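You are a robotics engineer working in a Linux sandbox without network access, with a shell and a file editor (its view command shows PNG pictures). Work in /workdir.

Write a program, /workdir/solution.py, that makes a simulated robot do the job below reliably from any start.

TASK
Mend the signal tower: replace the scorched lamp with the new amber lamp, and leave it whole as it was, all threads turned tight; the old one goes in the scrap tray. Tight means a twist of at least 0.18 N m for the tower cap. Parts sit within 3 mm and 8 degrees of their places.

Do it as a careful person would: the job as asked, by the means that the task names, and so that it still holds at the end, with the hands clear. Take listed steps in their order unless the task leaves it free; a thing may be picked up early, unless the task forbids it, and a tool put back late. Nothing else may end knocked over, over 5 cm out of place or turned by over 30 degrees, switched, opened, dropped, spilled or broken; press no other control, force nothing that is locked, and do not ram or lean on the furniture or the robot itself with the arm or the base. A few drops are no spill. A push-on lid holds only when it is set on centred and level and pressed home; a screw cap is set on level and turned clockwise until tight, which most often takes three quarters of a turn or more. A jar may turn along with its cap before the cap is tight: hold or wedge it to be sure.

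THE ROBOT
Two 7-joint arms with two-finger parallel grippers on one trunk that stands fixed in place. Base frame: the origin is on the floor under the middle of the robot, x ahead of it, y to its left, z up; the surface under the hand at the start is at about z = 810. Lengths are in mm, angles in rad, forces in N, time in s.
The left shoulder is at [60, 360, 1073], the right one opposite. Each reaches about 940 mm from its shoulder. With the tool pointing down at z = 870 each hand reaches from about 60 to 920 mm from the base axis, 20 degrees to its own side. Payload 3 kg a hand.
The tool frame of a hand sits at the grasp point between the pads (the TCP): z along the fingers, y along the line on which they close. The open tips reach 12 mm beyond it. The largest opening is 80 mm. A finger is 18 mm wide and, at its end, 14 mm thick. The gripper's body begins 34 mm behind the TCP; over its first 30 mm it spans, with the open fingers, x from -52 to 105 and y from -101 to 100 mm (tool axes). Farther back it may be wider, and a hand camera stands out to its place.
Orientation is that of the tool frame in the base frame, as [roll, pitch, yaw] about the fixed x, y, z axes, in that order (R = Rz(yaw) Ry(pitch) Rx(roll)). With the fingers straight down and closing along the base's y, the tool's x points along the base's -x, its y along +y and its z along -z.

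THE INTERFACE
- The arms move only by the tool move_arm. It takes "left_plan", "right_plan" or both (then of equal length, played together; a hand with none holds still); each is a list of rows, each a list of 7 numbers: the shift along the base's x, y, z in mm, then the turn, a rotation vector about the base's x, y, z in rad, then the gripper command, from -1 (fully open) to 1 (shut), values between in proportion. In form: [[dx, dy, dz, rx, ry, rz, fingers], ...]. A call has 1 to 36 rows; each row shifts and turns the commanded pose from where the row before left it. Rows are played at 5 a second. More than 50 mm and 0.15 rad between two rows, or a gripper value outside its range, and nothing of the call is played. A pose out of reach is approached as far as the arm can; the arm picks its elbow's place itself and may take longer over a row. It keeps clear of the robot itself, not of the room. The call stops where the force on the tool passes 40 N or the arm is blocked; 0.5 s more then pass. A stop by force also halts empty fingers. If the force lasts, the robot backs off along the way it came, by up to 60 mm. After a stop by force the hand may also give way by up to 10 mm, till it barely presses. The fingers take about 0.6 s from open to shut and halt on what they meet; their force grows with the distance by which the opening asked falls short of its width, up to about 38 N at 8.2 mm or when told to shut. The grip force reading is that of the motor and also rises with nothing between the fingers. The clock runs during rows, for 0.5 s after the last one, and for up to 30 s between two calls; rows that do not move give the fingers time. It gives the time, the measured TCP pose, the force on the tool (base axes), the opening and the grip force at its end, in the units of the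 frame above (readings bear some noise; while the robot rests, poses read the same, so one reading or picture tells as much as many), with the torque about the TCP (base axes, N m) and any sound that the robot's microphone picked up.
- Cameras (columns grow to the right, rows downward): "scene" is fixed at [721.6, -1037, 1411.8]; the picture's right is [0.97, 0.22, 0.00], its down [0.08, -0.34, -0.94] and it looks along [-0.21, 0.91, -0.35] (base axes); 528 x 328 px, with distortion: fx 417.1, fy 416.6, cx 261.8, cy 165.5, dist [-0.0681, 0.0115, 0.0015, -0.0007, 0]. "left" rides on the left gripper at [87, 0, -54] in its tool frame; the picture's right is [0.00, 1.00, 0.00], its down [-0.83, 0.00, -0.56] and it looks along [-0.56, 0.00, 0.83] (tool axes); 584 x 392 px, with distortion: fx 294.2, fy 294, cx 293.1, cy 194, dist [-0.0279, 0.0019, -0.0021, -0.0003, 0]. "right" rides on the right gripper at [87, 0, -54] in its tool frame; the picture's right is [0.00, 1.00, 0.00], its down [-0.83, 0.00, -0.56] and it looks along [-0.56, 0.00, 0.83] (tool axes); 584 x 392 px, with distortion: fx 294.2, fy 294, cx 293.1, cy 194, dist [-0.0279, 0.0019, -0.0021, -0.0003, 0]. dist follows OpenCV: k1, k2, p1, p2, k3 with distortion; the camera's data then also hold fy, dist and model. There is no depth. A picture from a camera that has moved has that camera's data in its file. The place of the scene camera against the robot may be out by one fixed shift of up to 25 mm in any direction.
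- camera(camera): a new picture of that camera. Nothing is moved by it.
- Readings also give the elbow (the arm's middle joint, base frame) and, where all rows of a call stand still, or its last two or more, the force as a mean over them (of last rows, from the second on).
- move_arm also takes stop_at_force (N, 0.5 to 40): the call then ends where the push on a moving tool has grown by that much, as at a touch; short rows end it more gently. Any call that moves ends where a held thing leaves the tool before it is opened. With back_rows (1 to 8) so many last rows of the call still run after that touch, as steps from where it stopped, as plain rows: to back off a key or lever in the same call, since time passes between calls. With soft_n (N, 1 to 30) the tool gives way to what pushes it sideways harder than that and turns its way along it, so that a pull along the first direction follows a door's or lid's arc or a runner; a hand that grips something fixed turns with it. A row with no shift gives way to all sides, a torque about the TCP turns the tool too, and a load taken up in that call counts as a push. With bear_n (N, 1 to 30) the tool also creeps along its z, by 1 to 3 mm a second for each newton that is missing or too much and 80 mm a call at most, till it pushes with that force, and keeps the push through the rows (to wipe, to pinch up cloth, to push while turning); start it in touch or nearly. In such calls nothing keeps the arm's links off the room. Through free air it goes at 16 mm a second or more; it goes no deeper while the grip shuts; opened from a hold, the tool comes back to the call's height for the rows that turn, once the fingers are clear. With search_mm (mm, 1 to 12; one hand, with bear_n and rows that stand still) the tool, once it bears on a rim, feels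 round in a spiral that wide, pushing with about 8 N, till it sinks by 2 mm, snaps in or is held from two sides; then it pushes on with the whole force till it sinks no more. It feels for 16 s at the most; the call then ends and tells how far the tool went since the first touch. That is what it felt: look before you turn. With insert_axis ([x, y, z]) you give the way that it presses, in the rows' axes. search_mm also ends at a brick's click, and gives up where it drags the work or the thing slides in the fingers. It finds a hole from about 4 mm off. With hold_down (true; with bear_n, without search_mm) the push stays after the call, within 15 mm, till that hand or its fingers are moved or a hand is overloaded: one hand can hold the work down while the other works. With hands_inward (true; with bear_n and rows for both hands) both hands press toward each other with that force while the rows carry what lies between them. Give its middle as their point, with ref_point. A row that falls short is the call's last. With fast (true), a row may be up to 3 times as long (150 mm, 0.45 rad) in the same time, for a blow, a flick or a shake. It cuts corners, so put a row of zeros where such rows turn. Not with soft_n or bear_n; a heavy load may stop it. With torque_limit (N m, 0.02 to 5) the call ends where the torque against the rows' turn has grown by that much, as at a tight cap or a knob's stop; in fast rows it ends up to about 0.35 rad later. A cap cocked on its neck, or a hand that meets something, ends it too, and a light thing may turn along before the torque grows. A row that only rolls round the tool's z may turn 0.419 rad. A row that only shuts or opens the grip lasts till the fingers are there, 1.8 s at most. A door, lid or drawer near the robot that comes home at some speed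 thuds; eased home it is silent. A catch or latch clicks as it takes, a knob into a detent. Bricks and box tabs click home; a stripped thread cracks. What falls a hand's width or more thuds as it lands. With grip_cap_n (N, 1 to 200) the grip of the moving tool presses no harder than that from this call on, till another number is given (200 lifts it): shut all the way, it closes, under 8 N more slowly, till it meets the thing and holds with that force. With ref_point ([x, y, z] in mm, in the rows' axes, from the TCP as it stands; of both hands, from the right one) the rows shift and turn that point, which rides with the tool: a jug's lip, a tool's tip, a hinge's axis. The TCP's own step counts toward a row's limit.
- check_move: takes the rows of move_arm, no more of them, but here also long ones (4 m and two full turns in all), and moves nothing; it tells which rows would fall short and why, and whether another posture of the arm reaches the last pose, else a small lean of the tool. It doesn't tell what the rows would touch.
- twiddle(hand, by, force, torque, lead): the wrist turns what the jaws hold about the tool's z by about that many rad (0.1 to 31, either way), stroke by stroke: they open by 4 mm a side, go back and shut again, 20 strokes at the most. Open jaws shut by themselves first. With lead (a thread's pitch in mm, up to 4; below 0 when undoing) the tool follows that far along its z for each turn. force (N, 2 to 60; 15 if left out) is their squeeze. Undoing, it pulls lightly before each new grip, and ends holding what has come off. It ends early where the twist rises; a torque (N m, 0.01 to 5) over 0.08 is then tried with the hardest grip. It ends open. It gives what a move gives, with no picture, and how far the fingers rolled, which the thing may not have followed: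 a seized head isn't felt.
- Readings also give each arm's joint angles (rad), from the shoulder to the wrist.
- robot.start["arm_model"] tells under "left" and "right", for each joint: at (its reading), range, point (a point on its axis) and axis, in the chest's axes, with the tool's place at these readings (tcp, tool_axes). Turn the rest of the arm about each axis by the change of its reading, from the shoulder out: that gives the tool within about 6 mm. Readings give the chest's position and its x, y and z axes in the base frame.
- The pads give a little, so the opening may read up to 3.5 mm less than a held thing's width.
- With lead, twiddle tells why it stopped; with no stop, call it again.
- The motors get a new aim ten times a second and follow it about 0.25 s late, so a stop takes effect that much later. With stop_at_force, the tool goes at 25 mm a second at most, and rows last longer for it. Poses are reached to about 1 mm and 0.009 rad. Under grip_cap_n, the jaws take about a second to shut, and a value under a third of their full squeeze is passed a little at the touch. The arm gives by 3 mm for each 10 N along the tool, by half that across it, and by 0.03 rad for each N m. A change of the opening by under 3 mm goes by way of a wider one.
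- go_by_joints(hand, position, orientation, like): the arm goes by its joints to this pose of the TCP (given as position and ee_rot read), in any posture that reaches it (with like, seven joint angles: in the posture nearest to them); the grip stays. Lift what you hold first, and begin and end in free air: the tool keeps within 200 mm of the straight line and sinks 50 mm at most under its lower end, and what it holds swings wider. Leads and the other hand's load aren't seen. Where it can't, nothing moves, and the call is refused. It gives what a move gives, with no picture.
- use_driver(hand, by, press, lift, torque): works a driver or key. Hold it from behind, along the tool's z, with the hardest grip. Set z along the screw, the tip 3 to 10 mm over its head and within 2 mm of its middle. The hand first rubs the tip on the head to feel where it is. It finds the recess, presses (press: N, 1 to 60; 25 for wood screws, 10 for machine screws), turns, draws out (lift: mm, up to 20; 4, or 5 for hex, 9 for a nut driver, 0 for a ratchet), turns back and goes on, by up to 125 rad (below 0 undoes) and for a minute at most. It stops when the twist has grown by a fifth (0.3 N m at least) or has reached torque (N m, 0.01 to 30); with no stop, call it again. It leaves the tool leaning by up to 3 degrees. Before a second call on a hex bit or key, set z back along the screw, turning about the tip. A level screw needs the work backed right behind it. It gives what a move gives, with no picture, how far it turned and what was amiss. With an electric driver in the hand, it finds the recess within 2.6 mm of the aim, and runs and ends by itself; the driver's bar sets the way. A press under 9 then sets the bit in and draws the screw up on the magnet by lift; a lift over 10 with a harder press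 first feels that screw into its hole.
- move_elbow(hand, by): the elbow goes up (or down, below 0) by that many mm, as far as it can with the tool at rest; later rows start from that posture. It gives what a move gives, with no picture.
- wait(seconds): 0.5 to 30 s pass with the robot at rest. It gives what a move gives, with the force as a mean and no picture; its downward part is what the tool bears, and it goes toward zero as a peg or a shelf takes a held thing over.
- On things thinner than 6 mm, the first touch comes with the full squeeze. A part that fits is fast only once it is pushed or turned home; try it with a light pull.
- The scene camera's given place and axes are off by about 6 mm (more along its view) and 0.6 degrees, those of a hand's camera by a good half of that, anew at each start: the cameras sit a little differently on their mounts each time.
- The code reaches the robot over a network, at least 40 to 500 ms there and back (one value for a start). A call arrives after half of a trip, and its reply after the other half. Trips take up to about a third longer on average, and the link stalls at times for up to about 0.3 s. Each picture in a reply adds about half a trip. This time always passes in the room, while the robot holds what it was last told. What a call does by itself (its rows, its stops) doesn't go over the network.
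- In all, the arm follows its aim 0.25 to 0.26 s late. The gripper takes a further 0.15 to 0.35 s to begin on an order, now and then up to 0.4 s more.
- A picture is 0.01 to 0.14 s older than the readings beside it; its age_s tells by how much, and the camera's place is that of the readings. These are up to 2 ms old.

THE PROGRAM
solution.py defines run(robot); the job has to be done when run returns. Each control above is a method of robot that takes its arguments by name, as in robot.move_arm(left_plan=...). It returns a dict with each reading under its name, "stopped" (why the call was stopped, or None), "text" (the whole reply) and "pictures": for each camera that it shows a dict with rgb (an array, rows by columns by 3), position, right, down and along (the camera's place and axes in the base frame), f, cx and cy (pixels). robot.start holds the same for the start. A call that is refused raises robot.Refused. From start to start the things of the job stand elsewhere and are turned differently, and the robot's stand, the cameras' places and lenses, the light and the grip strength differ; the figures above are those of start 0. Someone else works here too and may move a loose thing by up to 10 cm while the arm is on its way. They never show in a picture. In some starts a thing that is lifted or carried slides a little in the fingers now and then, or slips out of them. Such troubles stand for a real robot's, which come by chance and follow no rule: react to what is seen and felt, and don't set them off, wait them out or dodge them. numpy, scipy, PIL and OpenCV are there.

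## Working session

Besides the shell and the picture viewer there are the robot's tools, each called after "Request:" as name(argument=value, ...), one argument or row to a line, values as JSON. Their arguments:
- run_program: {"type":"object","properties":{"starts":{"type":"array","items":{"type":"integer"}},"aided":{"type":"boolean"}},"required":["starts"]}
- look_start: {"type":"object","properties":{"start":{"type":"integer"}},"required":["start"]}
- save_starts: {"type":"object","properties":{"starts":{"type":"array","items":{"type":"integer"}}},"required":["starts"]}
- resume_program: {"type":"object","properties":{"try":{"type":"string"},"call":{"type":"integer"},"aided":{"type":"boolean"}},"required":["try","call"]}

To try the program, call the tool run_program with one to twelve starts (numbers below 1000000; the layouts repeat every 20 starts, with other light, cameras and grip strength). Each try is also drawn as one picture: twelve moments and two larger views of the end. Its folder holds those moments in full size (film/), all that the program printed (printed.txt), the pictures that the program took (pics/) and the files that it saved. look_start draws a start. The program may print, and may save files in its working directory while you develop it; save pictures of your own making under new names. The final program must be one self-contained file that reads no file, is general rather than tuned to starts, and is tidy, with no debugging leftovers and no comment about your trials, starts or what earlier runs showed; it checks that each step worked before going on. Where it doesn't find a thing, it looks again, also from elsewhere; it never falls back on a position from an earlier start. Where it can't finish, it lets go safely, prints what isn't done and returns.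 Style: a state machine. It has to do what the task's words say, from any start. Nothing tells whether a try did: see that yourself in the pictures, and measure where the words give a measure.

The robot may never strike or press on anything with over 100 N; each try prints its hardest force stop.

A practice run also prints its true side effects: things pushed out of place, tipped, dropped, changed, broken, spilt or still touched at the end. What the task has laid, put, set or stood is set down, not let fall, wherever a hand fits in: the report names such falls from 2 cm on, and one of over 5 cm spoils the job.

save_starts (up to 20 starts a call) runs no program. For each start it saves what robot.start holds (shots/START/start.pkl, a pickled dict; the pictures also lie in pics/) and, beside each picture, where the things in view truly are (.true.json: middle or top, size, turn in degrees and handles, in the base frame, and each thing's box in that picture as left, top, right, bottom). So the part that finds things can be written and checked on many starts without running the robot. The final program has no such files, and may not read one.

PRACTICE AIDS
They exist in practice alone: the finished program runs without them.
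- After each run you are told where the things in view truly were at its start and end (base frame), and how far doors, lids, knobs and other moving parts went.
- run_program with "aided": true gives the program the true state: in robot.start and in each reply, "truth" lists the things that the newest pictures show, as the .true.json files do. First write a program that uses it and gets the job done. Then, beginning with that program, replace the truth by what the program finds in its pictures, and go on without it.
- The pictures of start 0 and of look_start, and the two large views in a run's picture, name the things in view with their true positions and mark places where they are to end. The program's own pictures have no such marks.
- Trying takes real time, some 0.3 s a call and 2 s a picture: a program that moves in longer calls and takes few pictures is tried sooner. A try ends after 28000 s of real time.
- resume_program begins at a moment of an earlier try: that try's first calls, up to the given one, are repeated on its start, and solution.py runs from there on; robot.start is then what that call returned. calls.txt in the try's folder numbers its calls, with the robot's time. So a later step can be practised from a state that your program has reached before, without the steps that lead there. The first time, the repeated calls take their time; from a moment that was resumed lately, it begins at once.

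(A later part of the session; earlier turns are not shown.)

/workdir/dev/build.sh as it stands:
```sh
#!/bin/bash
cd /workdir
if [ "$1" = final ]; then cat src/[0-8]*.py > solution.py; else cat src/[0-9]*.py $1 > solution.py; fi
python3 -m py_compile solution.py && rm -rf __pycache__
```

```bash
cd /workdir; cat src/50_body.py src/60_plan.py
```

```text
# ---------------------------------------------------------------- the robot

FULL_OPENING = 80.0
ROLL_STEP = 0.39


class Trouble(Exception):
    """A step did not go as planned."""


@dataclass
class Grip:
    """A part in a hand, with its foot and axis in the tool frame."""

    hand: str
    part: Part
    foot: np.ndarray
    axis: np.ndarray

    @property
    def tilt(self):
        """The tool's tilt at which the part is upright."""
        return np.degrees(np.arctan2(self.axis[0], -self.axis[2]))


class Body:
    """The robot's latest readings and its elementary moves."""

    def __init__(self, robot):
        self.robot, self.readings = robot, robot.start
        start = robot.start
        self.arms = {hand: Arm(start["arm_model"][hand], np.array(start["chest position"]), start["chest axes"])
                     for hand in HANDS}
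        self.mounts = {camera: np.zeros(6) for camera in (*HANDS, "scene")}
        self.openings = dict.fromkeys(HANDS, FULL_OPENING)
        self.grip = None
        position, orientation = self.pose("left")
        picture = start["pictures"]["left"]
        self.eye_in_tool = (picture["position"] - position) @ orientation
        self.sight_in_tool = unit(picture["along"] - 0.15 * np.array(picture["down"])) @ orientation

    def pose(self, hand):
        rotation = Rotation.from_euler("xyz", self.readings[f"{hand}_ee_rot"])
        return np.array(self.readings[f"{hand}_position"], float), rotation.as_matrix()

    def joints(self, hand):
        return np.array(self.readings[f"{hand}_joint angles"], float)

    def width(self, hand):
        return self.readings[f"{hand}_width"]

    def holds(self, hand):
        return self.openings[hand] == 0 and abs(self.width(hand) - 2 * RADIUS) < 4

    def call(self, control, **arguments):
        """Use a control; returns why it was stopped, or None."""
        try:
            self.readings = getattr(self.robot, control)(**arguments)
        except self.robot.Refused as refusal:
            raise Trouble(f"{control} was refused: {refusal}") from refusal
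        return self.readings["stopped"]

    def rows(self, hand, count, shift=(0, 0, 0), rotation=(0, 0, 0), **options):
        """Spread a shift and a turn evenly over so many rows."""
        row = [*(np.concatenate([shift, rotation]) / count).tolist(), 1 - 2 * self.openings[hand] / FULL_OPENING]
        for done in range(0, count, 36):
            stopped = self.call("move_arm", **{f"{hand}_plan": [row] * min(36, count - done)}, **options)
            if stopped:
                return stopped
        return None

    def slide(self, hand, position, orientation=None, step=25.0, **options):
        """Go straight to a pose, by at most `step` mm a row."""
        here, frame = self.pose(hand)
        rotation = np.zeros(3) if orientation is None else turn_between(frame, orientation)
        count = max(np.linalg.norm(position - here) / step, np.linalg.norm(rotation) / 0.1, 1)
        return self.rows(hand, int(np.ceil(count)), position - here, rotation, **options)

    def roll(self, hand, angle, rise=0.0, step=ROLL_STEP, **options):
        """Turn about the tool's z (above zero: anticlockwise seen from behind it), drawing back by `rise`."""
        back = -self.pose(hand)[1][:, 2]
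        return self.rows(hand, int(np.ceil(abs(angle) / step)), rise * back, angle * back, **options)

    def set_fingers(self, hand, opening):
        if self.openings[hand] != opening:
            self.openings[hand] = opening
            self.rows(hand, 1)

    def swing(self, hand, q):
        """Go by the joints to a posture."""
        position, orientation = (a[0] for a in self.arms[hand].pose(q))
        stopped = self.call("go_by_joints", hand=hand, position=position.tolist(), like=q.tolist(),
                            orientation=Rotation.from_matrix(orientation).as_euler("xyz").tolist())
        if stopped:
            raise Trouble(f"the {hand} arm was stopped on its way: {stopped}")

    def in_tool(self, hand):
        """Balls of the hand and of what it holds."""
        grip = self.grip
        if grip and grip.hand == hand:
            return np.vstack([hand_balls(2 * RADIUS), grip.part.balls(grip.foot, grip.axis)])
        return hand_balls(self.width(hand))

    def placed(self, hand, balls):
        position, orientation = self.pose(hand)
        return np.column_stack([balls[:, :3] @ orientation.T + position, balls[:, 3]])

    def view(self, camera, picture):
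        """A picture taken where the arms are now, with what they cover left out."""
        balls = []
        for hand in HANDS:
            own = hand_balls(self.width(hand))
            if hand == camera:
                balls.append(self.placed(hand, own[own[:, 2] > -35] + [0, 0, 0, 1.5]))
            else:
                centres, radii, _ = self.arms[hand].balls(self.joints(hand), own)
                balls.append(np.column_stack([centres[0], radii]))
        return View(picture, self.mounts[camera]).behind(np.vstack(balls))

    def look(self, hand):
        self.call("wait", seconds=0.5)
        return self.view(hand, self.robot.camera(camera=hand)["pictures"][hand])


# ---------------------------------------------------------------- planning

HEADINGS = np.arange(-180, 180, 10.0)
SWIVELS = np.array([-0.9, -0.45, 0.0, 0.45, 0.9])
LEAST_GAP, ROUTE_GAP = 2.0, 20.0
ROLL_MARGIN = 0.5


@dataclass
class Stance:
    """A pose of the tool at its work, and the posture from which it comes straight down to it."""

    hand: str
    position: np.ndarray
    orientation: np.ndarray
    hover: np.ndarray
    cost: float


def cheapest(stances):
    return min(filter(None, stances), key=lambda stance: stance.cost, default=None)


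def other(hand):
    return HANDS[1 - HANDS.index(hand)]


class Planner:
    """Chooses postures and routes that keep the arm clear. One arm works at a time, while the other rests."""

    def __init__(self, body, room):
        self.body, self.room = body, room
        self.rest, self.chance = {}, np.random.default_rng(0)
        for hand, arm in body.arms.items():
            place = arm.shoulder * [1, 1.15, 1] + [300, 0, 200]
            self.rest[hand] = arm.solve(place, tool_frame(180, 0), [0, -0.6, 0, 2.2, 0, 1.5, 0])[0][0]

    def gaps(self, hand, q, in_tool, leave_out=None, other_at=None):
        """For each posture, the least distance to each thing in the room and to the other arm."""
        centres, radii, _ = self.body.arms[hand].balls(q, in_tool)
        arm = self.body.arms[other(hand)]
        links = arm.links(self.rest[other(hand)] if other_at is None else other_at)
        elbow, wrist, tcp = ((links[j][0] @ point + links[j][1])[0]
                             for j, point in ((3, arm.points[3]), (5, arm.points[5]), (6, arm.tcp)))
        limbs = [from_cylinder(centres, a, unit(b - a), 0, np.linalg.norm(b - a)) - 130 - radii
                 for a, b in ((elbow, wrist), (wrist, tcp))]
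        return np.column_stack([self.room.gaps(centres, radii, leave_out), np.minimum(*limbs).min(-1)])

    def postures(self, hand, positions, orientations):
        """Postures with the elbow in several places for each pose: the index of the pose, and the joints."""
        arm = self.body.arms[hand]
        index, swivel = (a.ravel() for a in np.meshgrid(np.arange(len(positions)), SWIVELS))
        side = np.sign(arm.shoulder[1])
        wrist = positions[index] - 200 * orientations[index, :, 2] - arm.shoulder
        bearing = np.arctan2(wrist[:, 1], wrist[:, 0])
        heading = np.arctan2(orientations[index, 0, 1], -orientations[index, 1, 1])
        middle = (arm.low[6] + arm.high[6]) / 2
        seed = np.tile([0.0, 0.3, 0.0, 1.9, 0.0, 1.0, 0.0], (len(index), 1))
        seed[:, 0], seed[:, 2] = -side * bearing - swivel, 1.3 * swivel
        seed[:, 6] = (side * (heading - bearing - np.pi) - middle + np.pi) % (2 * np.pi) - np.pi + middle
        q, reached = arm.solve(positions[index], orientations[index], seed, 30)
        return index[reached], q[reached]

    def strain(self, hand, q):
        """Cost of postures near the joints' limits, nearly stretched, or with the elbow far over."""
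        arm = self.body.arms[hand]
        spare = np.minimum(q - arm.low, arm.high - q)
        return (np.exp(-(spare - JOINT_MARGIN) / 0.12).sum(1) + np.exp((0.7 - q[:, 3]) / 0.15)
                + 0.15 * q[:, 2] ** 2 + 0.05 * q[:, 4] ** 2)

    def stance(self, hand, positions, orientations, lift, in_tool, leave_out=None, extra=0.0, roll_end=None):
        """The best of these poses to come down to from `lift` mm above, or None if none is clear.

        `extra` is a cost for each pose; `roll_end` asks for the last joint near that reading.
        """
        arm = self.body.arms[hand]
        index, q = self.postures(hand, positions, orientations)
        cost = np.broadcast_to(extra, len(positions))[index].astype(float)
        heights = np.linspace(0, lift, int(np.ceil(lift / 30)) + 1)
        for height in heights:
            if not len(q):
                return None
            q, reached = arm.solve(positions[index] + height * UP, orientations[index], q, 10)
            gaps = self.gaps(hand, q, in_tool, leave_out)
            risk = np.exp(-np.maximum(gaps, 0) / 9).sum(1) + self.strain(hand, q)
            cost += risk if height == 0 else risk / len(heights)
            keep = np.flatnonzero(reached & (gaps.min(1) > LEAST_GAP))
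            index, q, cost = index[keep], q[keep], cost[keep]
        if not len(q):
            return None
        cost += 0.02 * np.abs(q - self.body.joints(hand)).sum(1)
        if roll_end is not None:
            cost += np.abs(q[:, 6] - roll_end)
        best = cost.argmin()
        return Stance(hand, positions[index[best]], orientations[index[best]], q[best], cost[best])

    def roll_limit(self, hand, sense):
        """Reading of the last joint at which a stroke in this sense (above zero: anticlockwise) ends."""
        arm = self.body.arms[hand]
        return arm.high[6] - ROLL_MARGIN if sense * arm.shoulder[1] > 0 else arm.low[6] + ROLL_MARGIN

    def viewpoint(self, hand, target, distances, headings, tilts):
        """A stance from which the hand's camera looks at the target, past the tower if that isn't the target."""
        distance, heading, tilt = (a.ravel() for a in np.meshgrid(distances, headings, tilts))
        orientations = tool_frame(heading, tilt)
        eyes = target - distance[:, None] * (orientations @ self.body.sight_in_tool)
        extra = distance / 300
        if self.room.tower is not None and np.linalg.norm((target - self.room.tower)[:2]) > FOOT_RADIUS:
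            rays = np.linspace(eyes, target + 0 * eyes, 20)
            gap = from_cylinder(rays, self.room.tower - STACK_FOOT * UP, UP, RADIUS, ROD_TOP).min(0)
            extra = extra + 2 * np.exp(-gap / 15)
        return self.stance(hand, eyes - orientations @ self.body.eye_in_tool, orientations, 0,
                           self.body.in_tool(hand) + [0, 0, 0, 10], extra=extra)

    def waypoints(self, hand, start, goal):
        """Postures above and behind both ends of a way, and the resting posture with the hand turned like them."""
        arm, found = self.body.arms[hand], []
        ways = np.array([UP, UP, unit([-1, 0, 1])])
        for end in (start, goal):
            (position,), (orientation,) = arm.pose(end)
            ways[1] = unit(UP - orientation[:, 2])
            q = np.tile(end, (len(ways), 1))
            for distance in np.arange(50, 401, 70):
                q, reached = arm.solve(position + distance * ways, orientation, q, 15)
                found += list(q[reached])
            found.append(np.append(self.rest[hand][:6], end[6]))
        return found

    def shortest(self, hand, nodes):
        """The shortest clear way by the joints from the first posture to the second through any others, or None."""
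        in_tool, other_at = self.body.in_tool(hand), self.body.joints(other(hand))
        gaps = self.gaps(hand, nodes, in_tool, other_at=other_at)
        least = np.minimum(gaps[:2].min(0) - 1, LEAST_GAP)
        usable = (gaps >= least).all(1)
        nodes, gaps = nodes[usable], gaps[usable]
        wanted = np.maximum(np.minimum(gaps - 3, ROUTE_GAP), least)
        lengths = np.linalg.norm((nodes[:, None] - nodes) * [1, 1, 1, 1, 0.5, 0.5, 0.3], axis=-1) + 0.3
        lengths += np.add.outer(*[np.maximum(ROUTE_GAP - gaps.min(1), 0) / 40] * 2)
        cleared = set()
        for _ in range(400):
            distances, before = dijkstra(lengths, indices=1, return_predecessors=True)
            if np.isinf(distances[0]):
                break
            path = [0]
            while path[-1] != 1:
                path.append(before[path[-1]])
            for a, b in set(zip(path, path[1:])) - cleared:
                steps = np.linspace(nodes[a], nodes[b], int(np.abs(nodes[a] - nodes[b]).max() / 0.03) + 3)
                if (self.gaps(hand, steps, in_tool, other_at=other_at) < np.minimum(wanted[a], wanted[b])).any():
                    lengths[a, b] = lengths[b, a] = np.inf
                    break
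                cleared.add((a, b))
            else:
                return nodes[path]
        return None

    def route(self, hand, goal):
        """Postures that lead the arm to the goal; more waypoints are drawn at random if the plain ones don't do."""
        arm, start = self.body.arms[hand], self.body.joints(hand)
        nodes = np.array([start, goal, *self.waypoints(hand, start, goal)])
        for _ in range(4):
            path = self.shortest(hand, nodes)
            if path is not None:
                return path
            drawn = nodes[self.chance.integers(len(nodes), size=(30, 2))].mean(1) + self.chance.normal(0, 0.2, (30, 7))
            nodes = np.vstack([nodes, np.clip(drawn, arm.low + 0.2, arm.high - 0.2)])
        raise Trouble(f"no clear way for the {hand} arm")

    def travel(self, hand, goal):
        """Bring the arm to a posture, with the other one at rest."""
        for arm, q in ((other(hand), self.rest[other(hand)]), (hand, goal)):
            if np.abs(self.body.joints(arm) - q).max() > (0.005 if arm == hand else 0.15):
                path = self.route(arm, q)
                for a, b in zip(path, path[1:]):
                    for step in np.linspace(a, b, int(np.abs(b - a)[:6].max() / 1.2) + 2)[1:]:
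                        self.body.swing(arm, step)
```

```bash
cd /workdir; cat src/70_job.py
```

```text
# ---------------------------------------------------------------- the job

GRIP_TILTS = (0, 20, -20, 32, -32, 40, 46)
DESK_LIFT, ROD_LIFT = 60.0, 22.0
TOUCH = 3.0                  # N
TIGHT = 0.36                 # N m: twice what counts as tight
MOST_TROUBLES = 14


class State(Enum):
    FIND = auto()
    SURVEY = auto()
    DECIDE = auto()
    SEARCH = auto()
    UNSCREW = auto()
    TAKE = auto()
    PARK = auto()
    SCRAP = auto()
    THREAD = auto()
    TIGHTEN = auto()
    INSPECT = auto()
    RECOVER = auto()
    LEAVE = auto()
    DONE = auto()


def heading_of(orientation):
    return np.degrees(np.arctan2(orientation[0, 1], -orientation[1, 1]))


def nominal_grip(hand, part, tilt):
    axis = UP @ tool_frame(0, tilt)
    return Grip(hand, part, -part.waist * axis, axis)


class Job:
    """The state machine. DECIDE picks each step from where the things are, so a mishap only changes what comes next."""

    def __init__(self, robot):
        self.body, self.room = Body(robot), Room()
        self.planner = Planner(self.body, self.room)
        self.cap, self.new, self.old = Part("cap"), Part("new lamp", "amber"), None
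        self.goal = []               # the parts of the mended tower, from the bottom up
        self.subject = None          # the part that the next step is about
        self.views = []              # the pictures of the survey
        self.hand = HANDS[0]         # the hand that worked last
        self.tight = self.mended = False
        self.troubles = 0

    def run(self):
        state = State.FIND
        while state is not State.DONE:
            try:
                state = getattr(self, state.name.lower())()
            except Trouble as trouble:
                print(f"{state.name}: {trouble}")
                self.troubles += 1
                state = State.RECOVER if self.troubles < MOST_TROUBLES else State.LEAVE

    # ---- looking

    def go(self, stance, what):
        if stance is None:
            raise Trouble(f"no clear place for a hand to {what}")
        self.hand = stance.hand
        self.planner.travel(stance.hand, stance.hover)

    def look_at(self, target, hands=HANDS, distances=(220, 280, 340), headings=HEADINGS[::2], tilts=(0, 20, 45)):
        """A picture of the target from a clear place. A hand that holds a part keeps it upright."""
        grip = self.body.grip
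        if grip:
            hands, tilts = [grip.hand], [grip.tilt]
        stances = [self.planner.viewpoint(hand, target, distances, headings, tilts) for hand in hands]
        self.go(cheapest(stances), "look from")
        return self.body.look(self.hand)

    def clear_of_held(self, view):
        grip = self.body.grip
        if grip is None:
            return view
        return view.behind(self.body.placed(grip.hand, grip.part.balls(grip.foot, grip.axis)))

    def notice(self, view):
        """Bring the places of the tray and the loose parts up to date, as far as the picture shows them."""
        room, grip = self.room, self.body.grip
        view = self.clear_of_held(view).behind(room.tower_balls())
        if room.tray and edge_support(view, Tray, *room.tray)[1][0] > 70:
            room.tray = fit_tray(view, *room.tray)
        room.tray = room.tray or find_tray(view, room.desk)
        for part in room.parts:
            if grip and part is grip.part or room.on_rod(part):
                continue
            if part.foot is not None and view.shows_whole(part.shape(), part.foot, part.axis):
                *pose, share = fit_part(view, part, part.foot, part.axis)
                part.foot, part.axis = pose if share > 0.5 else (None, None)
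            if part.foot is None:
                part.foot, part.axis = find_part(view, part, room.desk, room.bare | (not self.goal)) or (None, None)

    def check_tower(self, view):
        """Fit the tower with the parts believed to be on it, and check that the top one is."""
        room, stack = self.room, self.room.stack
        lamps = [part for part in stack if part.colour]
        view, shape = self.clear_of_held(view), stack_shape(len(lamps), self.cap in stack)
        foot, share = fit_standing([view], shape, room.tower, [5, 5, 0.01])
        if share < 0.5:
            raise Trouble("the tower doesn't look as it should")
        for part in stack:
            part.foot = part.foot + foot - room.tower
        room.tower = foot

    def check_grip(self, view):
        """Measure how the part sits in the hand, since it may have slid."""
        grip = self.body.grip
        if not self.body.holds(grip.hand):
            raise Trouble(f"the {grip.part.name} is no longer in the hand")
        foot, axis, share = fit_held(view, grip.part, self.body.pose(grip.hand), grip.foot, grip.axis)
        if share > 0.5:
            grip.foot, grip.axis = foot, axis

    # ---- stances

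    def lift_for(self, foot):
        """How far a part with this foot is lifted to be free."""
        on_rod = np.linalg.norm((foot - self.room.tower)[:2]) < 12
        return self.room.rod_top + ROD_LIFT - foot[2] if on_rod else DESK_LIFT

    def put_stance(self, grip, feet, opening=FULL_OPENING, extra=0.0):
        """The best stance to stand the gripped part on one of these places."""
        index, heading = (a.ravel() for a in np.meshgrid(np.arange(len(feet)), HEADINGS))
        orientations = tool_frame(heading, grip.tilt)
        return self.planner.stance(grip.hand, np.array(feet)[index] - orientations @ grip.foot, orientations,
                                   self.lift_for(feet[0]), hand_balls(opening), grip.part,
                                   np.broadcast_to(extra, len(feet))[index])

    def seat_stance(self, grip):
        return self.put_stance(grip, [self.room.seat(self.goal.index(grip.part))])

    def tray_stance(self, grip):
        foot, axis = self.room.tray
        shifts = np.array([(0, 0), (-14, 0), (14, 0), (0, -10), (0, 10)])
        feet = foot + TRAY_FLOOR * UP + shifts @ [axis, np.cross(UP, axis)]
        return self.put_stance(grip, feet, 2 * RADIUS + 12, np.abs(shifts).sum(1) / 60)

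    def spot_stance(self, grip):
        for spot in self.room.free_spots(12):
            stance = self.put_stance(grip, [spot])
            if stance and stance.cost < 2.5:
                return stance
        return None

    def grip_stance(self, part):
        """The stance and grip with which to take a part, chosen with an eye to where it has to go."""
        room, options = self.room, []
        for hand in HANDS:
            for tilt in GRIP_TILTS:
                grip = nominal_grip(hand, part, tilt)
                stance = self.put_stance(grip, [part.foot])
                if stance:
                    options.append((stance.cost + 0.15 * (hand != self.hand), stance, grip))
        best = (np.inf, None, None)
        for cost, stance, grip in sorted(options, key=lambda option: option[0]):
            if cost < best[0]:
                if part is self.old:
                    onward = self.tray_stance(grip)
                else:
                    onward = self.spot_stance(grip) if room.on_rod(part) else self.seat_stance(grip)
                cost += onward.cost if onward else 8
                if cost < best[0]:
                    best = (cost, stance, grip)
        return best[1:]

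    def cap_stance(self, sense):
        """A stance over the cap with room to turn the hand all round, at the start of a stroke in this sense."""
        angle = np.radians(HEADINGS)
        sweep = np.column_stack([95 * np.cos(angle), 95 * np.sin(angle), 0 * angle - 60, 0 * angle + 22])
        orientations = tool_frame(HEADINGS, 0)
        positions = np.tile(self.cap.foot + self.cap.waist * UP, (len(HEADINGS), 1))
        return cheapest(self.planner.stance(hand, positions, orientations, DESK_LIFT,
                                            np.vstack([hand_balls(FULL_OPENING), sweep]), self.cap,
                                            0.15 * (hand != self.hand), self.planner.roll_limit(hand, -sense))
                        for hand in HANDS)

    # ---- handling

    def come_down(self, position, orientation):
        """Move over a pose and go straight down to it, stopping at any touch."""
        body, hand = self.body, self.hand
        body.slide(hand, np.append(position[:2], body.pose(hand)[0][2]), orientation, stop_at_force=2 * TOUCH)
        if body.slide(hand, position, orientation, stop_at_force=2 * TOUCH):
            raise Trouble("the hand met something on its way down")

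    def close_on(self, part):
        self.body.set_fingers(self.hand, 0)
        if not self.body.holds(self.hand):
            raise Trouble(f"the fingers didn't close on the {part.name}")

    def take_up(self, part):
        """Lift the part that the fingers have closed on."""
        body, hand = self.body, self.hand
        position, orientation = body.pose(hand)
        lift = self.lift_for(part.foot)
        options = {"soft_n": 2, "step": 8} if self.room.on_rod(part) else {}
        foot = (part.foot - position) @ orientation * [1, 0, 1]
        body.grip = Grip(hand, part, foot, part.axis @ orientation)
        part.foot = part.axis = None
        if body.slide(hand, position + lift * UP, **options) or not body.holds(hand):
            raise Trouble(f"the {part.name} didn't come up with the hand")

    def held_foot(self):
        position, orientation = self.body.pose(self.hand)
        return position + orientation @ self.body.grip.foot

    def hold_over(self, xy, height):
        """Hold the part upright with its foot over a place."""
        body, grip = self.body, self.body.grip
        orientation = tool_frame(heading_of(body.pose(self.hand)[1]), grip.tilt)
        if body.slide(self.hand, np.append(xy, height) - orientation @ grip.foot, orientation, stop_at_force=2 * TOUCH):
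            raise Trouble(f"the {grip.part.name} was stopped in the air")

    def lower(self, level, **options):
        """Lower the part till it touches; returns how far its foot then is above the level."""
        body, hand = self.body, self.hand
        target = body.pose(hand)[0] + (level - 5 - self.held_foot()[2]) * UP
        stopped = body.slide(hand, target, step=3, stop_at_force=TOUCH, **options)
        if not body.holds(hand):
            raise Trouble(f"the {body.grip.part.name} slipped out")
        if not stopped:
            raise Trouble(f"the {body.grip.part.name} came down on nothing")
        return self.held_foot()[2] - level

    def let_go(self, foot, opening=FULL_OPENING):
        """Open the fingers, note where the part now stands, and lift the hand clear of it."""
        body, hand, part = self.body, self.hand, self.body.grip.part
        body.set_fingers(hand, opening)
        body.grip, part.foot, part.axis = None, foot, UP
        if body.slide(hand, body.pose(hand)[0] + self.lift_for(foot) * UP, stop_at_force=2 * TOUCH):
            raise Trouble(f"the hand caught on something as it left the {part.name}")
        body.set_fingers(hand, FULL_OPENING)

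    def set_down(self, stance, opening=FULL_OPENING):
        """Stand the held part where the stance has it, unless something has come into the way."""
        body, room, grip = self.body, self.room, self.body.grip
        foot = stance.position + stance.orientation @ grip.foot
        self.go(stance, "set a part down")
        view = body.look(self.hand)
        self.check_grip(view)
        self.notice(view)
        if any(np.linalg.norm((part.middle - foot)[:2]) < 2 * RADIUS + 10 for part in room.loose):
            raise Trouble("something has come to stand on the chosen place")
        self.hold_over(foot[:2], foot[2] + DESK_LIFT - 10)
        if self.lower(foot[2]) > 5:
            raise Trouble(f"the {grip.part.name} met something before it was down")
        self.let_go(np.append(self.held_foot()[:2], foot[2]), opening)
        self.notice(body.look(self.hand))

    def stroke(self, sense):
        """The angle that the hand can still turn in this sense."""
        return sense * abs(self.planner.roll_limit(self.hand, sense) - self.body.joints(self.hand)[6])

    def reach_for_cap(self, sense):
        """Bring an open hand down round the cap on the rod."""
        body = self.body
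        stance = self.cap_stance(sense)
        self.go(stance, "turn the cap")
        body.set_fingers(self.hand, FULL_OPENING)
        self.check_tower(body.look(self.hand))
        self.come_down(self.cap.foot + self.cap.waist * UP, stance.orientation)

    def centre_on_cap(self):
        body = self.body
        body.slide(self.hand, self.cap.foot + self.cap.waist * UP, tool_frame(heading_of(body.pose(self.hand)[1]), 0))

    def comes_away(self):
        """Pull lightly at what the hand holds, after easing any push from the side."""
        body, hand = self.body, self.hand
        body.rows(hand, 2, soft_n=1)
        start = body.pose(hand)[0][2]
        body.rows(hand, 5, 5 * UP, stop_at_force=TOUCH + 1)
        return body.pose(hand)[0][2] - start > 1.5

    def twist(self):
        """The clockwise twist that the hand holds on the cap."""
        readings = []
        for _ in range(3):
            self.body.call("wait", seconds=0.5)
            readings.append(self.body.readings[f"{self.hand}_moment"][2])
        return np.mean(readings)

    # ---- the states

    def find(self):
        """Find the tower, in the first pictures or from other places at that height."""
        body, room = self.body, self.room
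        self.views = [body.view(camera, body.robot.start["pictures"][camera]) for camera in (*HANDS, "scene")]
        room.tower = find_tower(self.views)
        self.views.pop()
        for x, y in ((600, 100), (600, -200), (600, 400), (800, 0), (600, -500), (400, 0)):
            if room.tower is None:
                self.views.append(self.look_at(np.array([x, y, NOMINAL_DESK]), distances=[520], tilts=[20]))
                room.tower = find_tower(self.views[-1:])
        if room.tower is None:
            return State.LEAVE
        room.tower[2] = NOMINAL_DESK + STACK_FOOT
        return State.SURVEY

    def survey(self):
        """Look at the tower from all round with both hands: this sets the cameras right and maps the desk."""
        body, room = self.body, self.room
        lamps = [Part("lamp", "any", room.seat(level), UP) for level in range(LAMP_COUNT)]
        self.cap.foot, self.cap.axis = room.seat(LAMP_COUNT), UP
        room.parts = [*lamps, self.cap, self.new]
        for view in self.views:
            self.notice(view)
        close = []
        for hand, side in (("right", -1), ("left", 1)):
            for heading, tilt in ((-130, 0), (100, 0), (-10, 65)):
                room.map_desk(bare_desk(self.views, room.tower, room.desk, 1))
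                close.append(self.look_at(room.seat(2.5), [hand], (200, 240, 280, 320, 360),
                                          side * (heading + np.arange(-30, 31, 15)), [tilt]))
                self.views.append(close[-1])
        room.tower, share = calibrate(close, [body.mounts[hand] for hand in HANDS], room.tower)
        if share < 0.6:
            raise Trouble("the views of the tower don't agree")
        burns = []
        for level, lamp in enumerate(lamps):
            lamp.foot = room.seat(level)
            lamp.colour, burn = read_lamp(close, lamp.foot)
            lamp.name = f"{lamp.colour} lamp"
            burns.append(burn)
        if not all(lamp.colour for lamp in lamps) or max(burns) < 0.08:
            raise Trouble("can't tell the lamps' colours, or which one is scorched")
        self.cap.foot = room.seat(LAMP_COUNT)
        self.old = lamps[np.argmax(burns)]
        self.old.name, self.old.burnt = "scorched lamp", True
        self.goal = [self.new if lamp is self.old else lamp for lamp in lamps] + [self.cap]
        for view in close:
            self.notice(view)
        room.map_desk(bare_desk(self.views, room.tower, room.desk, 2))
        return State.DECIDE

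    def decide(self):
        room, grip = self.room, self.body.grip
        if not self.goal:
            return State.SURVEY if room.tower is not None else State.FIND
        stack = room.stack
        sound = stack == self.goal[:len(stack)]
        wanted = self.goal[len(stack)] if sound and stack != self.goal else None
        if grip:
            if grip.part is self.old and room.tray:
                return State.SCRAP
            return State.THREAD if grip.part is wanted else State.PARK
        if not room.tray or any(part.foot is None for part in room.parts):
            return State.SEARCH
        if not sound:
            self.subject = stack[-1]
            return State.UNSCREW if self.subject is self.cap else State.TAKE
        self.subject = wanted if room.in_tray(self.old) else self.old
        if self.subject:
            return State.TAKE
        return State.INSPECT if self.tight else State.TIGHTEN

    def search(self):
        """Look over the desk from one place after another till everything is found."""
        room = self.room
        for shift in ((0, 150), (0, -200), (-120, 0), (120, 0), (0, 350), (0, -400)):
            self.notice(self.look_at(np.append(room.tower[:2] + shift, room.desk), distances=(340, 420, 500)))
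            if room.tray and all(part.foot is not None for part in room.parts):
                return State.DECIDE
        raise Trouble("not everything was found")

    def unscrew(self):
        body, cap = self.body, self.cap
        self.tight = False
        self.reach_for_cap(1)
        for _ in range(10):
            self.close_on(cap)
            angle = self.stroke(1)
            rise = THREAD_PITCH * angle / (2 * np.pi)
            if body.roll(self.hand, angle, rise):
                raise Trouble("the cap won't turn")
            cap.foot = cap.foot + rise * UP
            if self.comes_away():
                cap.foot = np.append(cap.foot[:2], body.pose(self.hand)[0][2] - cap.waist)
                self.take_up(cap)
                return State.DECIDE
            body.set_fingers(self.hand, FULL_OPENING)
            body.roll(self.hand, -angle)
            self.centre_on_cap()
        raise Trouble("the cap doesn't come off")

    def take(self):
        body, room, part = self.body, self.room, self.subject
        stance, grip = self.grip_stance(part)
        self.go(stance, f"take the {part.name}")
        body.set_fingers(self.hand, FULL_OPENING)
        planned, view = part.foot, body.look(self.hand)
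        if room.on_rod(part):
            self.check_tower(view)
        else:
            self.notice(view)
        if part.foot is None or np.linalg.norm(part.foot - planned) > 8:
            return State.DECIDE
        self.come_down(part.foot - stance.orientation @ grip.foot, stance.orientation)
        self.close_on(part)
        self.take_up(part)
        return State.DECIDE

    def park(self):
        stance = self.spot_stance(self.body.grip)
        if stance is None:
            raise Trouble("no free place on the desk")
        self.set_down(stance)
        return State.DECIDE

    def scrap(self):
        room, grip = self.room, self.body.grip
        self.notice(self.look_at(room.tray[0]))
        stance = room.tray and self.tray_stance(grip)
        if not stance:
            return State.PARK
        self.set_down(stance, 2 * RADIUS + 12)
        return State.DECIDE

    def thread(self):
        """Lower the held part over the rod till it sits on the one below."""
        body, room, grip = self.body, self.room, self.body.grip
        stance = self.seat_stance(grip)
        if stance is None:
            return State.PARK
        level = self.goal.index(grip.part)
        self.check_tower(self.look_at(room.seat(level), headings=heading_of(stance.orientation) + np.array([-20, 0, 20])))
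        self.go(self.seat_stance(grip), f"set the {grip.part.name} on")
        self.check_grip(body.look(self.hand))
        seat = room.seat(level)
        self.hold_over(seat[:2], room.rod_top + 4)
        gap = self.lower(seat[2], soft_n=1)
        if gap > 6:
            raise Trouble(f"the {grip.part.name} doesn't go down the rod")
        self.let_go(seat + (grip.part is self.cap) * gap * UP)
        self.check_tower(body.look(self.hand))
        return State.DECIDE

    def tighten(self):
        body, cap = self.body, self.cap
        self.reach_for_cap(-1)
        for _ in range(10):
            self.close_on(cap)
            angle = self.stroke(-1)
            rise = THREAD_PITCH * angle / (2 * np.pi)
            stopped = body.roll(self.hand, angle, rise, step=0.1, torque_limit=0.2)
            while stopped and self.twist() < TIGHT:
                body.roll(self.hand, -0.05)
            if stopped:
                break
            cap.foot = cap.foot + rise * UP
            body.set_fingers(self.hand, FULL_OPENING)
            body.roll(self.hand, -angle)
            self.centre_on_cap()
        else:
            raise Trouble("the cap doesn't get tight")
        self.tight = True
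        body.set_fingers(self.hand, FULL_OPENING)
        body.slide(self.hand, body.pose(self.hand)[0] + DESK_LIFT * UP)
        return State.DECIDE

    def inspect(self):
        self.check_tower(self.look_at(self.room.seat(2.5), tilts=[0, 65]))
        self.mended = True
        return State.LEAVE

    def recover(self):
        return State.DONE

    def leave(self):
        for hand in HANDS:
            self.planner.travel(hand, self.planner.rest[hand])
        return State.DONE


def run(robot):
    Job(robot).run()
```

```bash
cd /workdir; cat src/90_dev.py dev/off.py dev/base.py
```

```text
# ---- dev trailer
import os, pickle, time, traceback
np.set_printoptions(precision=1, suppress=True, linewidth=200)
_D = {"n": 0, "truth": {}, "t0": time.time()}


def _log(*a):
    print(f"[{_D['n']:3d} {time.time() - _D['t0']:4.0f}s]", *a, *_D.pop("shares", []))


def _true(name):
    name = {"cap": "tower cap", "new lamp": "amber lamp"}.get(name, name)
    return _D["truth"].get(name)


def _grab(reply):
    for t in reply.get("truth") or []:
        if "centre" in t:
            _D["truth"][t["name"]] = t


class _Robot:
    def __init__(self, robot):
        self._r, self.start, self.Refused = robot, robot.start, robot.Refused
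        _grab(robot.start)

    def __getattr__(self, name):
        def call(**k):
            reply = getattr(self._r, name)(**k)
            _D["n"] += 1
            _grab(reply)
            if _D.get("record"):
                with open("replies.pkl", "ab") as f:
                    pickle.dump((name, k, dict(reply, pictures={c: {a: b for a, b in p.items() if a != "rgb"} for c, p in (reply.get("pictures") or {}).items()})), f)
            h = k.get("hand") or ("left" if "left_plan" in k else "right" if "right_plan" in k else None)
            if name == "go_by_joints":
                d = np.abs(np.array(reply[h + "_joint angles"]) - k["like"]).max()
                _log("  J", h, np.array(k["position"]), "dq %.2f" % d, np.round(reply[h + "_joint angles"], 2).tolist(), reply["stopped"] or "")
            elif name == "move_arm":
                rows = np.array(k[h + "_plan"])
                o = {a: b for a, b in k.items() if "plan" not in a}
                _log("  M", h[0], len(rows), rows[:, :3].sum(0), "r%.2f" % np.linalg.norm(rows[:, 3:6].sum(0)), "->", reply[h + "_position"], "F", reply[h + "_contact_force"],
                     "Mz", reply[h + "_moment"][2], "w", reply[h + "_width"], " ".join(f"{a[:6]}={b}" for a, b in o.items()), (reply["stopped"] or "")[8:110])
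            elif name == "camera":
                _log("  C", k["camera"])
            return reply
        return call


def _wrap(name, after=None, before=False):
    f = getattr(Job, name)

    def g(self, *a, **k):
        if before:
            _log(name.upper(), getattr(self.subject, "name", "") if name == "take" else "")
        r = f(self, *a, **k)
        if after:
            after(self, r)
        return r
    setattr(Job, name, g)


def _err(name, middle, axis):
    t = _true(name)
    return "" if t is None else f"err {middle - t['centre']} tilt {np.degrees(np.arccos(np.clip(axis[2], -1, 1))):.1f}/{t['tilt']}"


def _parts(job, r=None):
    _log("   parts:", "; ".join(f"{p.name} " + ("?" if p.foot is None else f"{p.foot} {_err(p.name, p.middle, p.axis)}") for p in job.room.parts if not job.room.on_rod(p)),
         "tray", job.room.tray and job.room.tray[0])


def _tower(job, r=None):
    t = _true("blue lamp")
    _log("   tower", job.room.tower, t and job.room.tower + [0, 0, 21.5] - t["centre"])


def _grip(job, r=None):
    g = job.body.grip
    p, R = job.body.pose(g.hand)
    _log("   grip", g.foot, "tilt %.1f" % g.tilt, _err(g.part.name, p + R @ (g.foot + g.part.height / 2 * g.axis), R @ g.axis))


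def _survey(job, r):
    _tower(job)
    _log("   mounts", {h: (m * [1, 1, 1, 1000, 1000, 1000]).round(1).tolist() for h, m in job.body.mounts.items() if h != "scene"}, [p.name for p in job.goal])
    if _D.get("record"): cv2.imwrite("map.png", (job.room.bare * 128 + (job.room.to_unknown > 0) * 127).astype(np.uint8)[::-1, ::-1])


def _dump(job, r=None):
    state = dict(room=job.room.__dict__, mounts=job.body.mounts, grip=job.body.grip and job.body.grip.__dict__, hand=job.hand, tight=job.tight,
                 readings={k: v for k, v in job.body.readings.items() if k.startswith(("left", "right"))}, goal=job.goal, cap=job.cap, new=job.new, old=job.old, openings=job.body.openings)
    def plain(x):
        if isinstance(x, Part): return ("part", x.name)
        if isinstance(x, dict): return {k: plain(v) for k, v in x.items()}
        if isinstance(x, list): return [plain(v) for v in x]
        return x
    state = plain(state)
    state["parts"] = [p.__dict__ for p in job.room.parts]
    for k in ("to_unknown", "to_edge"): state["room"][k] = state["room"][k].astype(np.float16)
    state["extra"] = {k: v for k, v in job.__dict__.items() if isinstance(v, (int, float, bool)) }
    if _D.get("record"): pickle.dump(state, open(f"state{_D['n']:03d}.pkl", "wb"))


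def _load(job, path):
    state = pickle.load(open(path, "rb"))
    parts = {p["name"]: Part(**p) for p in state["parts"]}
    def back(x):
        if isinstance(x, tuple) and isinstance(x[0], str): return parts[x[1]]
        if isinstance(x, dict): return {k: back(v) for k, v in x.items()}
        if isinstance(x, list): return [back(v) for v in x]
        return x.astype(float) if isinstance(x, np.ndarray) and x.dtype == np.float16 else x
    state = back(state)
    job.room.__dict__.update(state["room"])
    for h in HANDS: job.body.mounts[h][:] = state["mounts"][h]
    job.body.openings.update(state["openings"])
    job.body.grip = state["grip"] and Grip(**state["grip"])
    for k in ("hand", "tight", "goal", "cap", "new", "old"): setattr(job, k, state[k])


for _s in State:
    if _s.name not in ("DONE", "DECIDE"):
        _wrap(_s.name.lower(), before=True)
_wrap("decide", _dump)
_wrap("notice", _parts)
_wrap("check_tower", _tower)
_wrap("check_grip", _grip)
_wrap("survey", _survey)
_wrap("twist", lambda job, r: _log("   twist %.3f" % r))
def _spy(name):
    f = globals()[name]
    def g(*a, **k):
        r = f(*a, **k)
        _D.setdefault("shares", []).append(f"{name[4:]}:{r[-1]:.2f}")
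        return r
    globals()[name] = g
for _n in ("fit_part", "fit_held", "fit_standing", "calibrate"):
    _spy(_n)
_go = Job.go
def _go2(self, stance, what):
    if stance:
        _log("  go", what, stance.hand, "h%.0f" % heading_of(stance.orientation), "t%.0f" % np.degrees(np.arctan2(stance.orientation[2, 0], -stance.orientation[2, 2])), "cost %.2f" % stance.cost)
    _go(self, stance, what)
Job.go = _go2


RESUME = None


def run(robot):
    _D["record"] = True
    wrapped = _Robot(robot)
    if RESUME:
        wrapped.start = pickle.load(open(f"/workdir/runs/{RESUME[0]}/start.pkl", "rb"))
        _D["n"] = RESUME[1]
    pickle.dump(dict(wrapped.start), open("start.pkl", "wb"))
    job = Job(wrapped)
    if RESUME:
        path = f"/workdir/runs/{RESUME[0]}/state{RESUME[1]:03d}.pkl"
        _load(job, path)
        job.body.readings = pickle.load(open(path, "rb"))["readings"]
        job.find = lambda: State.DECIDE
    try:
        _experiment(job) if "_experiment" in globals() else job.run()
    except Exception:
        _log(traceback.format_exc())
    _log("END mended", job.mended, "troubles", job.troubles, "t", job.body.readings["t"] if "t" in job.body.readings else "")
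exec(open('/workdir/dev/base.py').read())
exec(open('/workdir/src/90_dev.py').read())
class FakeR:
    class Refused(Exception): pass
    def __init__(s,n): s.start=pickle.load(open(f'/workdir/shots/{n%20}/start.pkl','rb'))
def load(run,n):
    j=Job(FakeR(int(run.split('start')[1]))); p=f'/workdir/runs/{run}/state{n:03d}.pkl'; _load(j,p)
    r=pickle.load(open(p,'rb')).get('readings')
    if r: j.body.readings=r
    return j
def pic(j,run,n,w=None):
    f=glob.glob(f'/workdir/runs/{run}/pics/{n:03d}_[lr]*.png')[0]; h='left' if 'left' in f else 'right'
    v=View(camlib.load(f),j.body.mounts[h])
    R=v.given_axes@np.array([[0,1,0],[-.8276,0,-.5613],[-.5613,0,.8276]]); p=v.given-R@[87,0,-54]
    b=hand_balls(w or 80); b=b[b[:,2]>-35]; v=v.behind(np.column_stack([b[:,:3]@R.T+p,b[:,3]+1.5])); v.tool=(p,R); return v
class Replay:
    class Refused(Exception): pass
    def __init__(s,run,upto=10**9):
        d=f'/workdir/runs/{run}'; s.start=pickle.load(open(d+'/start.pkl','rb')); s.q=[]; s.pics=sorted(f for f in glob.glob(d+'/pics/*.png') if '/000_' not in f)
        with open(d+'/replies.pkl','rb') as f:
            try:
                while len(s.q)<upto: s.q.append(pickle.load(f))
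            except EOFError: pass
        k=0
        for n,a,r in s.q:
            for c in r['pictures']: r['pictures'][c]['file']=s.pics[k]; k+=1
    def __getattr__(s,name):
        def call(**k):
            if not s.q: raise EOFError
            if name=='camera' or name=='wait':
                while s.q and s.q[0][0]!=name: s.q.pop(0)
            n,a,r=s.q[0]
            if n!=name: return s.last
            s.q.pop(0)
            for p in r['pictures'].values(): p['rgb']=np.array(Image.open(p['file']).convert('RGB'))
            if name!='camera': s.last=r
            return r
        return call
def replay(run,upto=10**9):
    j=Job(_Robot(Replay(run,upto)))
    try: j.run()
    except EOFError: pass
    return j
import sys,json,pickle,glob,time,re; sys.path.insert(0,'/workdir/dev')
from PIL import Image
import camlib
for f in sorted(glob.glob('/workdir/src/[0-8]*.py')): exec(compile(open(f).read(),f,'exec'))
def draw(view,shape,foot,axis,sc=2,im=None):
    if im is None: im=cv2.resize(view.rgb,None,fx=sc,fy=sc,interpolation=cv2.INTER_CUBIC)
    px,n,sh=edge_pixels(view,shape,np.array(foot,float),np.array(axis,float))
    for p in px[0][sh[0]]: cv2.circle(im,tuple(np.round((p+.5)*sc-.5).astype(int)),1,(0,255,255),-1)
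    return im
```

```bash
cd /workdir; dev/build.sh; cat dev/pp.sh; cat dev/mont.py; cat dev/fake.py | head -80
```

```text
#!/bin/bash
grep -v "^{" runs/$1/printed.txt | sed -e 's/ q=.*stop=/ stop=/' -e 's/err=None//' -e 's/ stop=None//' -e 's/stopped in row/row/' | cut -c1-${2:-150}
import sys
from PIL import Image, ImageDraw
out=sys.argv[1]; cols=int(sys.argv[2]); sc=float(sys.argv[3]); fs=sys.argv[4:]
W,H=int(584*sc),int(392*sc)
M=Image.new('RGB',(W*cols,H*((len(fs)+cols-1)//cols)))
for i,f in enumerate(fs):
    im=Image.open(f).convert('RGB'); k=min(W/im.width,H/im.height); im=im.resize((int(im.width*k),int(im.height*k)),Image.BICUBIC)
    ImageDraw.Draw(im).text((3,3),'/'.join(f.split('/')[-3:]).replace('pics/',''),fill=(255,255,0))
    M.paste(im,((i%cols)*W,(i//cols)*H))
M.save(out)
# kinematic dry run up to the first camera call
exec(open('dev/base.py').read())
class R:
    class Refused(Exception): pass
    def __init__(s,n): s.start=pickle.load(open(f'shots/{n}/start.pkl','rb')); s.st=dict(s.start,stopped=None)
    def go_by_joints(s,hand,position,orientation,like):
        print(' J',hand,np.round(position),np.round(like,2)); s.st=dict(s.st,**{hand+'_position':position,hand+'_ee_rot':orientation,hand+'_joint angles':like}); return s.st
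    def wait(s,seconds): return s.st
    def camera(s,camera): return s.start
for n in map(int,sys.argv[1:]):
    t=time.time(); j=Job(R(n)); j.find(); print(j.planner.rest, time.time()-t)
    try: j.survey()
    except Trouble as e: print(e)
    print(time.time()-t)
```

View /workdir/start0/pics/000_scene.png

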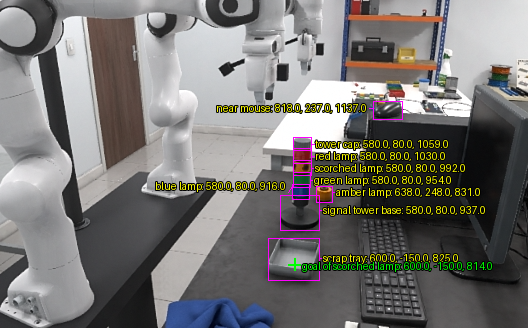

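Request:
run_program(
  starts=[0],
  aided=true,
)

```text
start 0: the program ran to its end; ended at 167 s after 84 calls; force stops 0; side effects: none; picture: runs/011_start0/film.png
truly, at the start (base frame, mm): blue lamp middle [580.0, 80.0, 916.0], turned -90.0 degrees; green lamp middle [580.0, 80.0, 954.0], turned -90.0 degrees; amber lamp middle [638.0, 248.0, 831.0], turned -41.0 degrees; red lamp middle [580.0, 80.0, 1030.0], turned -90.0 degrees; tower cap middle [580.0, 80.0, 1059.0], turned -90.0 degrees; scorched lamp middle [580.0, 80.0, 992.0], turned -90.0 degrees; scrap tray top [600.0, -150.0, 814.0], turned -93.0 degrees; near mouse wheel middle [800.0, 214.0, 1142.0], turned to 0.0 degrees (shut 0.0, open 360.0); near mouse middle [818.0, 237.0, 1137.0], turned -128.0 degrees; near computer button middle [758.0, 208.0, 1048.0], slid to -0.0 (shut 0.0, open 2.0); scrap tray middle [600.0, -150.0, 825.0], turned -93.0 degrees; stabiliser button middle [789.0, 346.0, 879.0], slid to -0.0 (shut 0.0, open 2.0); signal tower base middle [580.0, 80.0, 937.0], turned -90.0 degrees
truly, at the end (base frame, mm): blue lamp middle [580.0, 80.0, 917.0], turned -90.0 degrees; green lamp middle [580.0, 80.0, 954.0], turned -90.0 degrees; amber lamp middle [638.0, 248.0, 831.0], turned -41.0 degrees; red lamp middle [580.0, 80.0, 1030.0], turned -83.0 degrees; tower cap middle [492.0, 316.0, 822.0], turned 165.0 degrees; scorched lamp middle [580.0, 80.0, 992.0], turned -90.0 degrees; scrap tray top [600.0, -150.0, 814.0], turned -93.0 degrees; near computer button middle [758.0, 208.0, 1048.0], slid to -0.0 (shut 0.0, open 2.0); signal tower base middle [580.0, 80.0, 937.0], turned -90.0 degrees; near mouse middle [818.0, 237.0, 1137.0],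 turned -128.0 degrees; scrap tray middle [600.0, -150.0, 825.0], turned -93.0 degrees; keyboard middle [830.0, -110.0, 823.0], turned -88.0 degrees
truly, parts that move: near mouse wheel turns from 0 (shut) to 360 (open) degrees: 0 at the start, 0 to 0 on the way, 0 at the end; near computer button slides from 0 (shut) to 2 (open) mm: -0 at the start, -0 to -0 on the way, -0 at the end; stabiliser button slides from 0 (shut) to 2 (open) mm: -0 at the start, -0 to -0 on the way, -0 at the end
131s]   M l 5 [0. 0. 5.] r0.00 -> [580.5, 79.8, 1073.4] F [-1.2, 0.4, -0.8] Mz -0.02 w 49.5 stop_a=4.0 
[ 66  133s]   M l 4 [ 0.   0.  28.8] r0.00 -> [580.2, 79.8, 1102.8] F [-0.2, -0.6, -0.6] Mz -0.01 w 49.5 soft_n=2 
[ 66  133s] PARK 
[ 66  133s]   go set a part down left h-140 t-0 cost 0.76
[ 67  135s]   J left [ 495.7   80.  1188.4] dq 0.01 [0.57, -0.14, 0.0, 1.93, -0.0, 1.35, 1.64] 
[ 68  137s]   J left [491.8 315.8 886.7] dq 0.23 [0.33, 0.01, -0.23, 2.62, -0.01, 0.51, 0.81] 
[ 70  139s]   C left
[ 70  139s]    grip [-0.2  0.  16.1] tilt -0.2 err [-0.1  0.4  1.1] tilt 0.2/0 held:0.80
[ 70  140s]    parts: cap ?; new lamp [639.5 248.1 810. ] err [1.5 0.1 0.5] tilt 0.0/0 tray [ 600.4 -152.6  810. ] part:0.89
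[ 71  141s]   M l 1 [ 0.1 -0.4 -9.4] r0.00 -> [491.9, 315.2, 877.3] F [-0.4, 0.1, -1.2] Mz 0.0 w 49.5 stop_a=6.0 
[ 72  145s]   M l 19 [  0.    0.  -55.5] r0.00 -> [491.5, 315.9, 826.9] F [0.2, -0.8, 0.7] Mz 0.0 w 49.5 stop_a=3.0 in row 19 (left hand): the force on the tool changed by as much as was asked; the commanded pose now l
[ 73  145s]   M l 1 [0. 0. 0.] r0.00 -> [491.5, 315.9, 826.9] F [-0.4, -0.5, -0.6] Mz -0.05 w 80.0  
[ 74  147s]   M l 3 [ 0.  0. 60.] r0.00 -> [491.8, 315.7, 886.8] F [-0.7, 0.3, 0.3] Mz 0.01 w 80.0 stop_a=6.0 
[ 76  148s]   C left
[ 76  149s]    parts: cap [491.5 315.5 810.7] err [-0.5 -0.5  0.7] tilt 0.0/0; new lamp [639.1 247.9 810. ] err [ 1.1 -0.1  0.5] tilt 0.0/0 tray [ 600.4 -152.6  810. ] part:0.85 part:0.85
[ 76  149s] TAKE red lamp
[ 76  164s]   go take the red lamp left h-160 t0 cost 0.46
[ 77  169s]   J left [ 492.   314.6 1007. ] dq 0.02 [0.3, -0.26, -0.2, 2.53, -0.07, 0.86, 0.85] 
[ 78  170s]   J left [ 581.1   79.8 1113.2] dq 0.01 [0.48, 0.11, 0.01, 1.82, 0.0, 1.21, 0.84] 
[ 80  172s]   C left
[ 80  172s]    tower [580.5  80.2 895.7] [0.5 0.2 0.2] standing:0.86
[ 81  173s]   M l 1 [-0.5  0.3  0. ] r0.00 -> [580.5, 80.7, 1113.3] F [-0.9, -0.1, 1.0] Mz -0.02 w 80.0 stop_a=6.0 
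[ 82  174s]   M l 4 [ -0.   -0.5 -76.6] r0.01 -> [581.0, 80.3, 1036.6] F [-0.1, 0.2, 1.0] Mz 0.01 w 80.0 stop_a=6.0 
[ 83  176s]   M l 1 [0. 0. 0.] r0.00 -> [581.0, 80.3, 1036.5] F [-0.3, -0.7, 0.0] Mz 0.01 w 48.8  
[ 84  178s]   M l 10 [ 0.   0.  76.5] r0.00 -> [580.9, 80.3, 1114.0] F [-0.8, 0.5, -0.2] Mz -0.01 w 0.0 soft_n=2 in row 10 (left hand): the held thing left the tool; the commanded pose is now the measured one
TAKE: the red lamp didn't come up with the hand
[ 84  178s] RECOVER 
[ 84  178s] END mended False troubles 1 t 166.9
```

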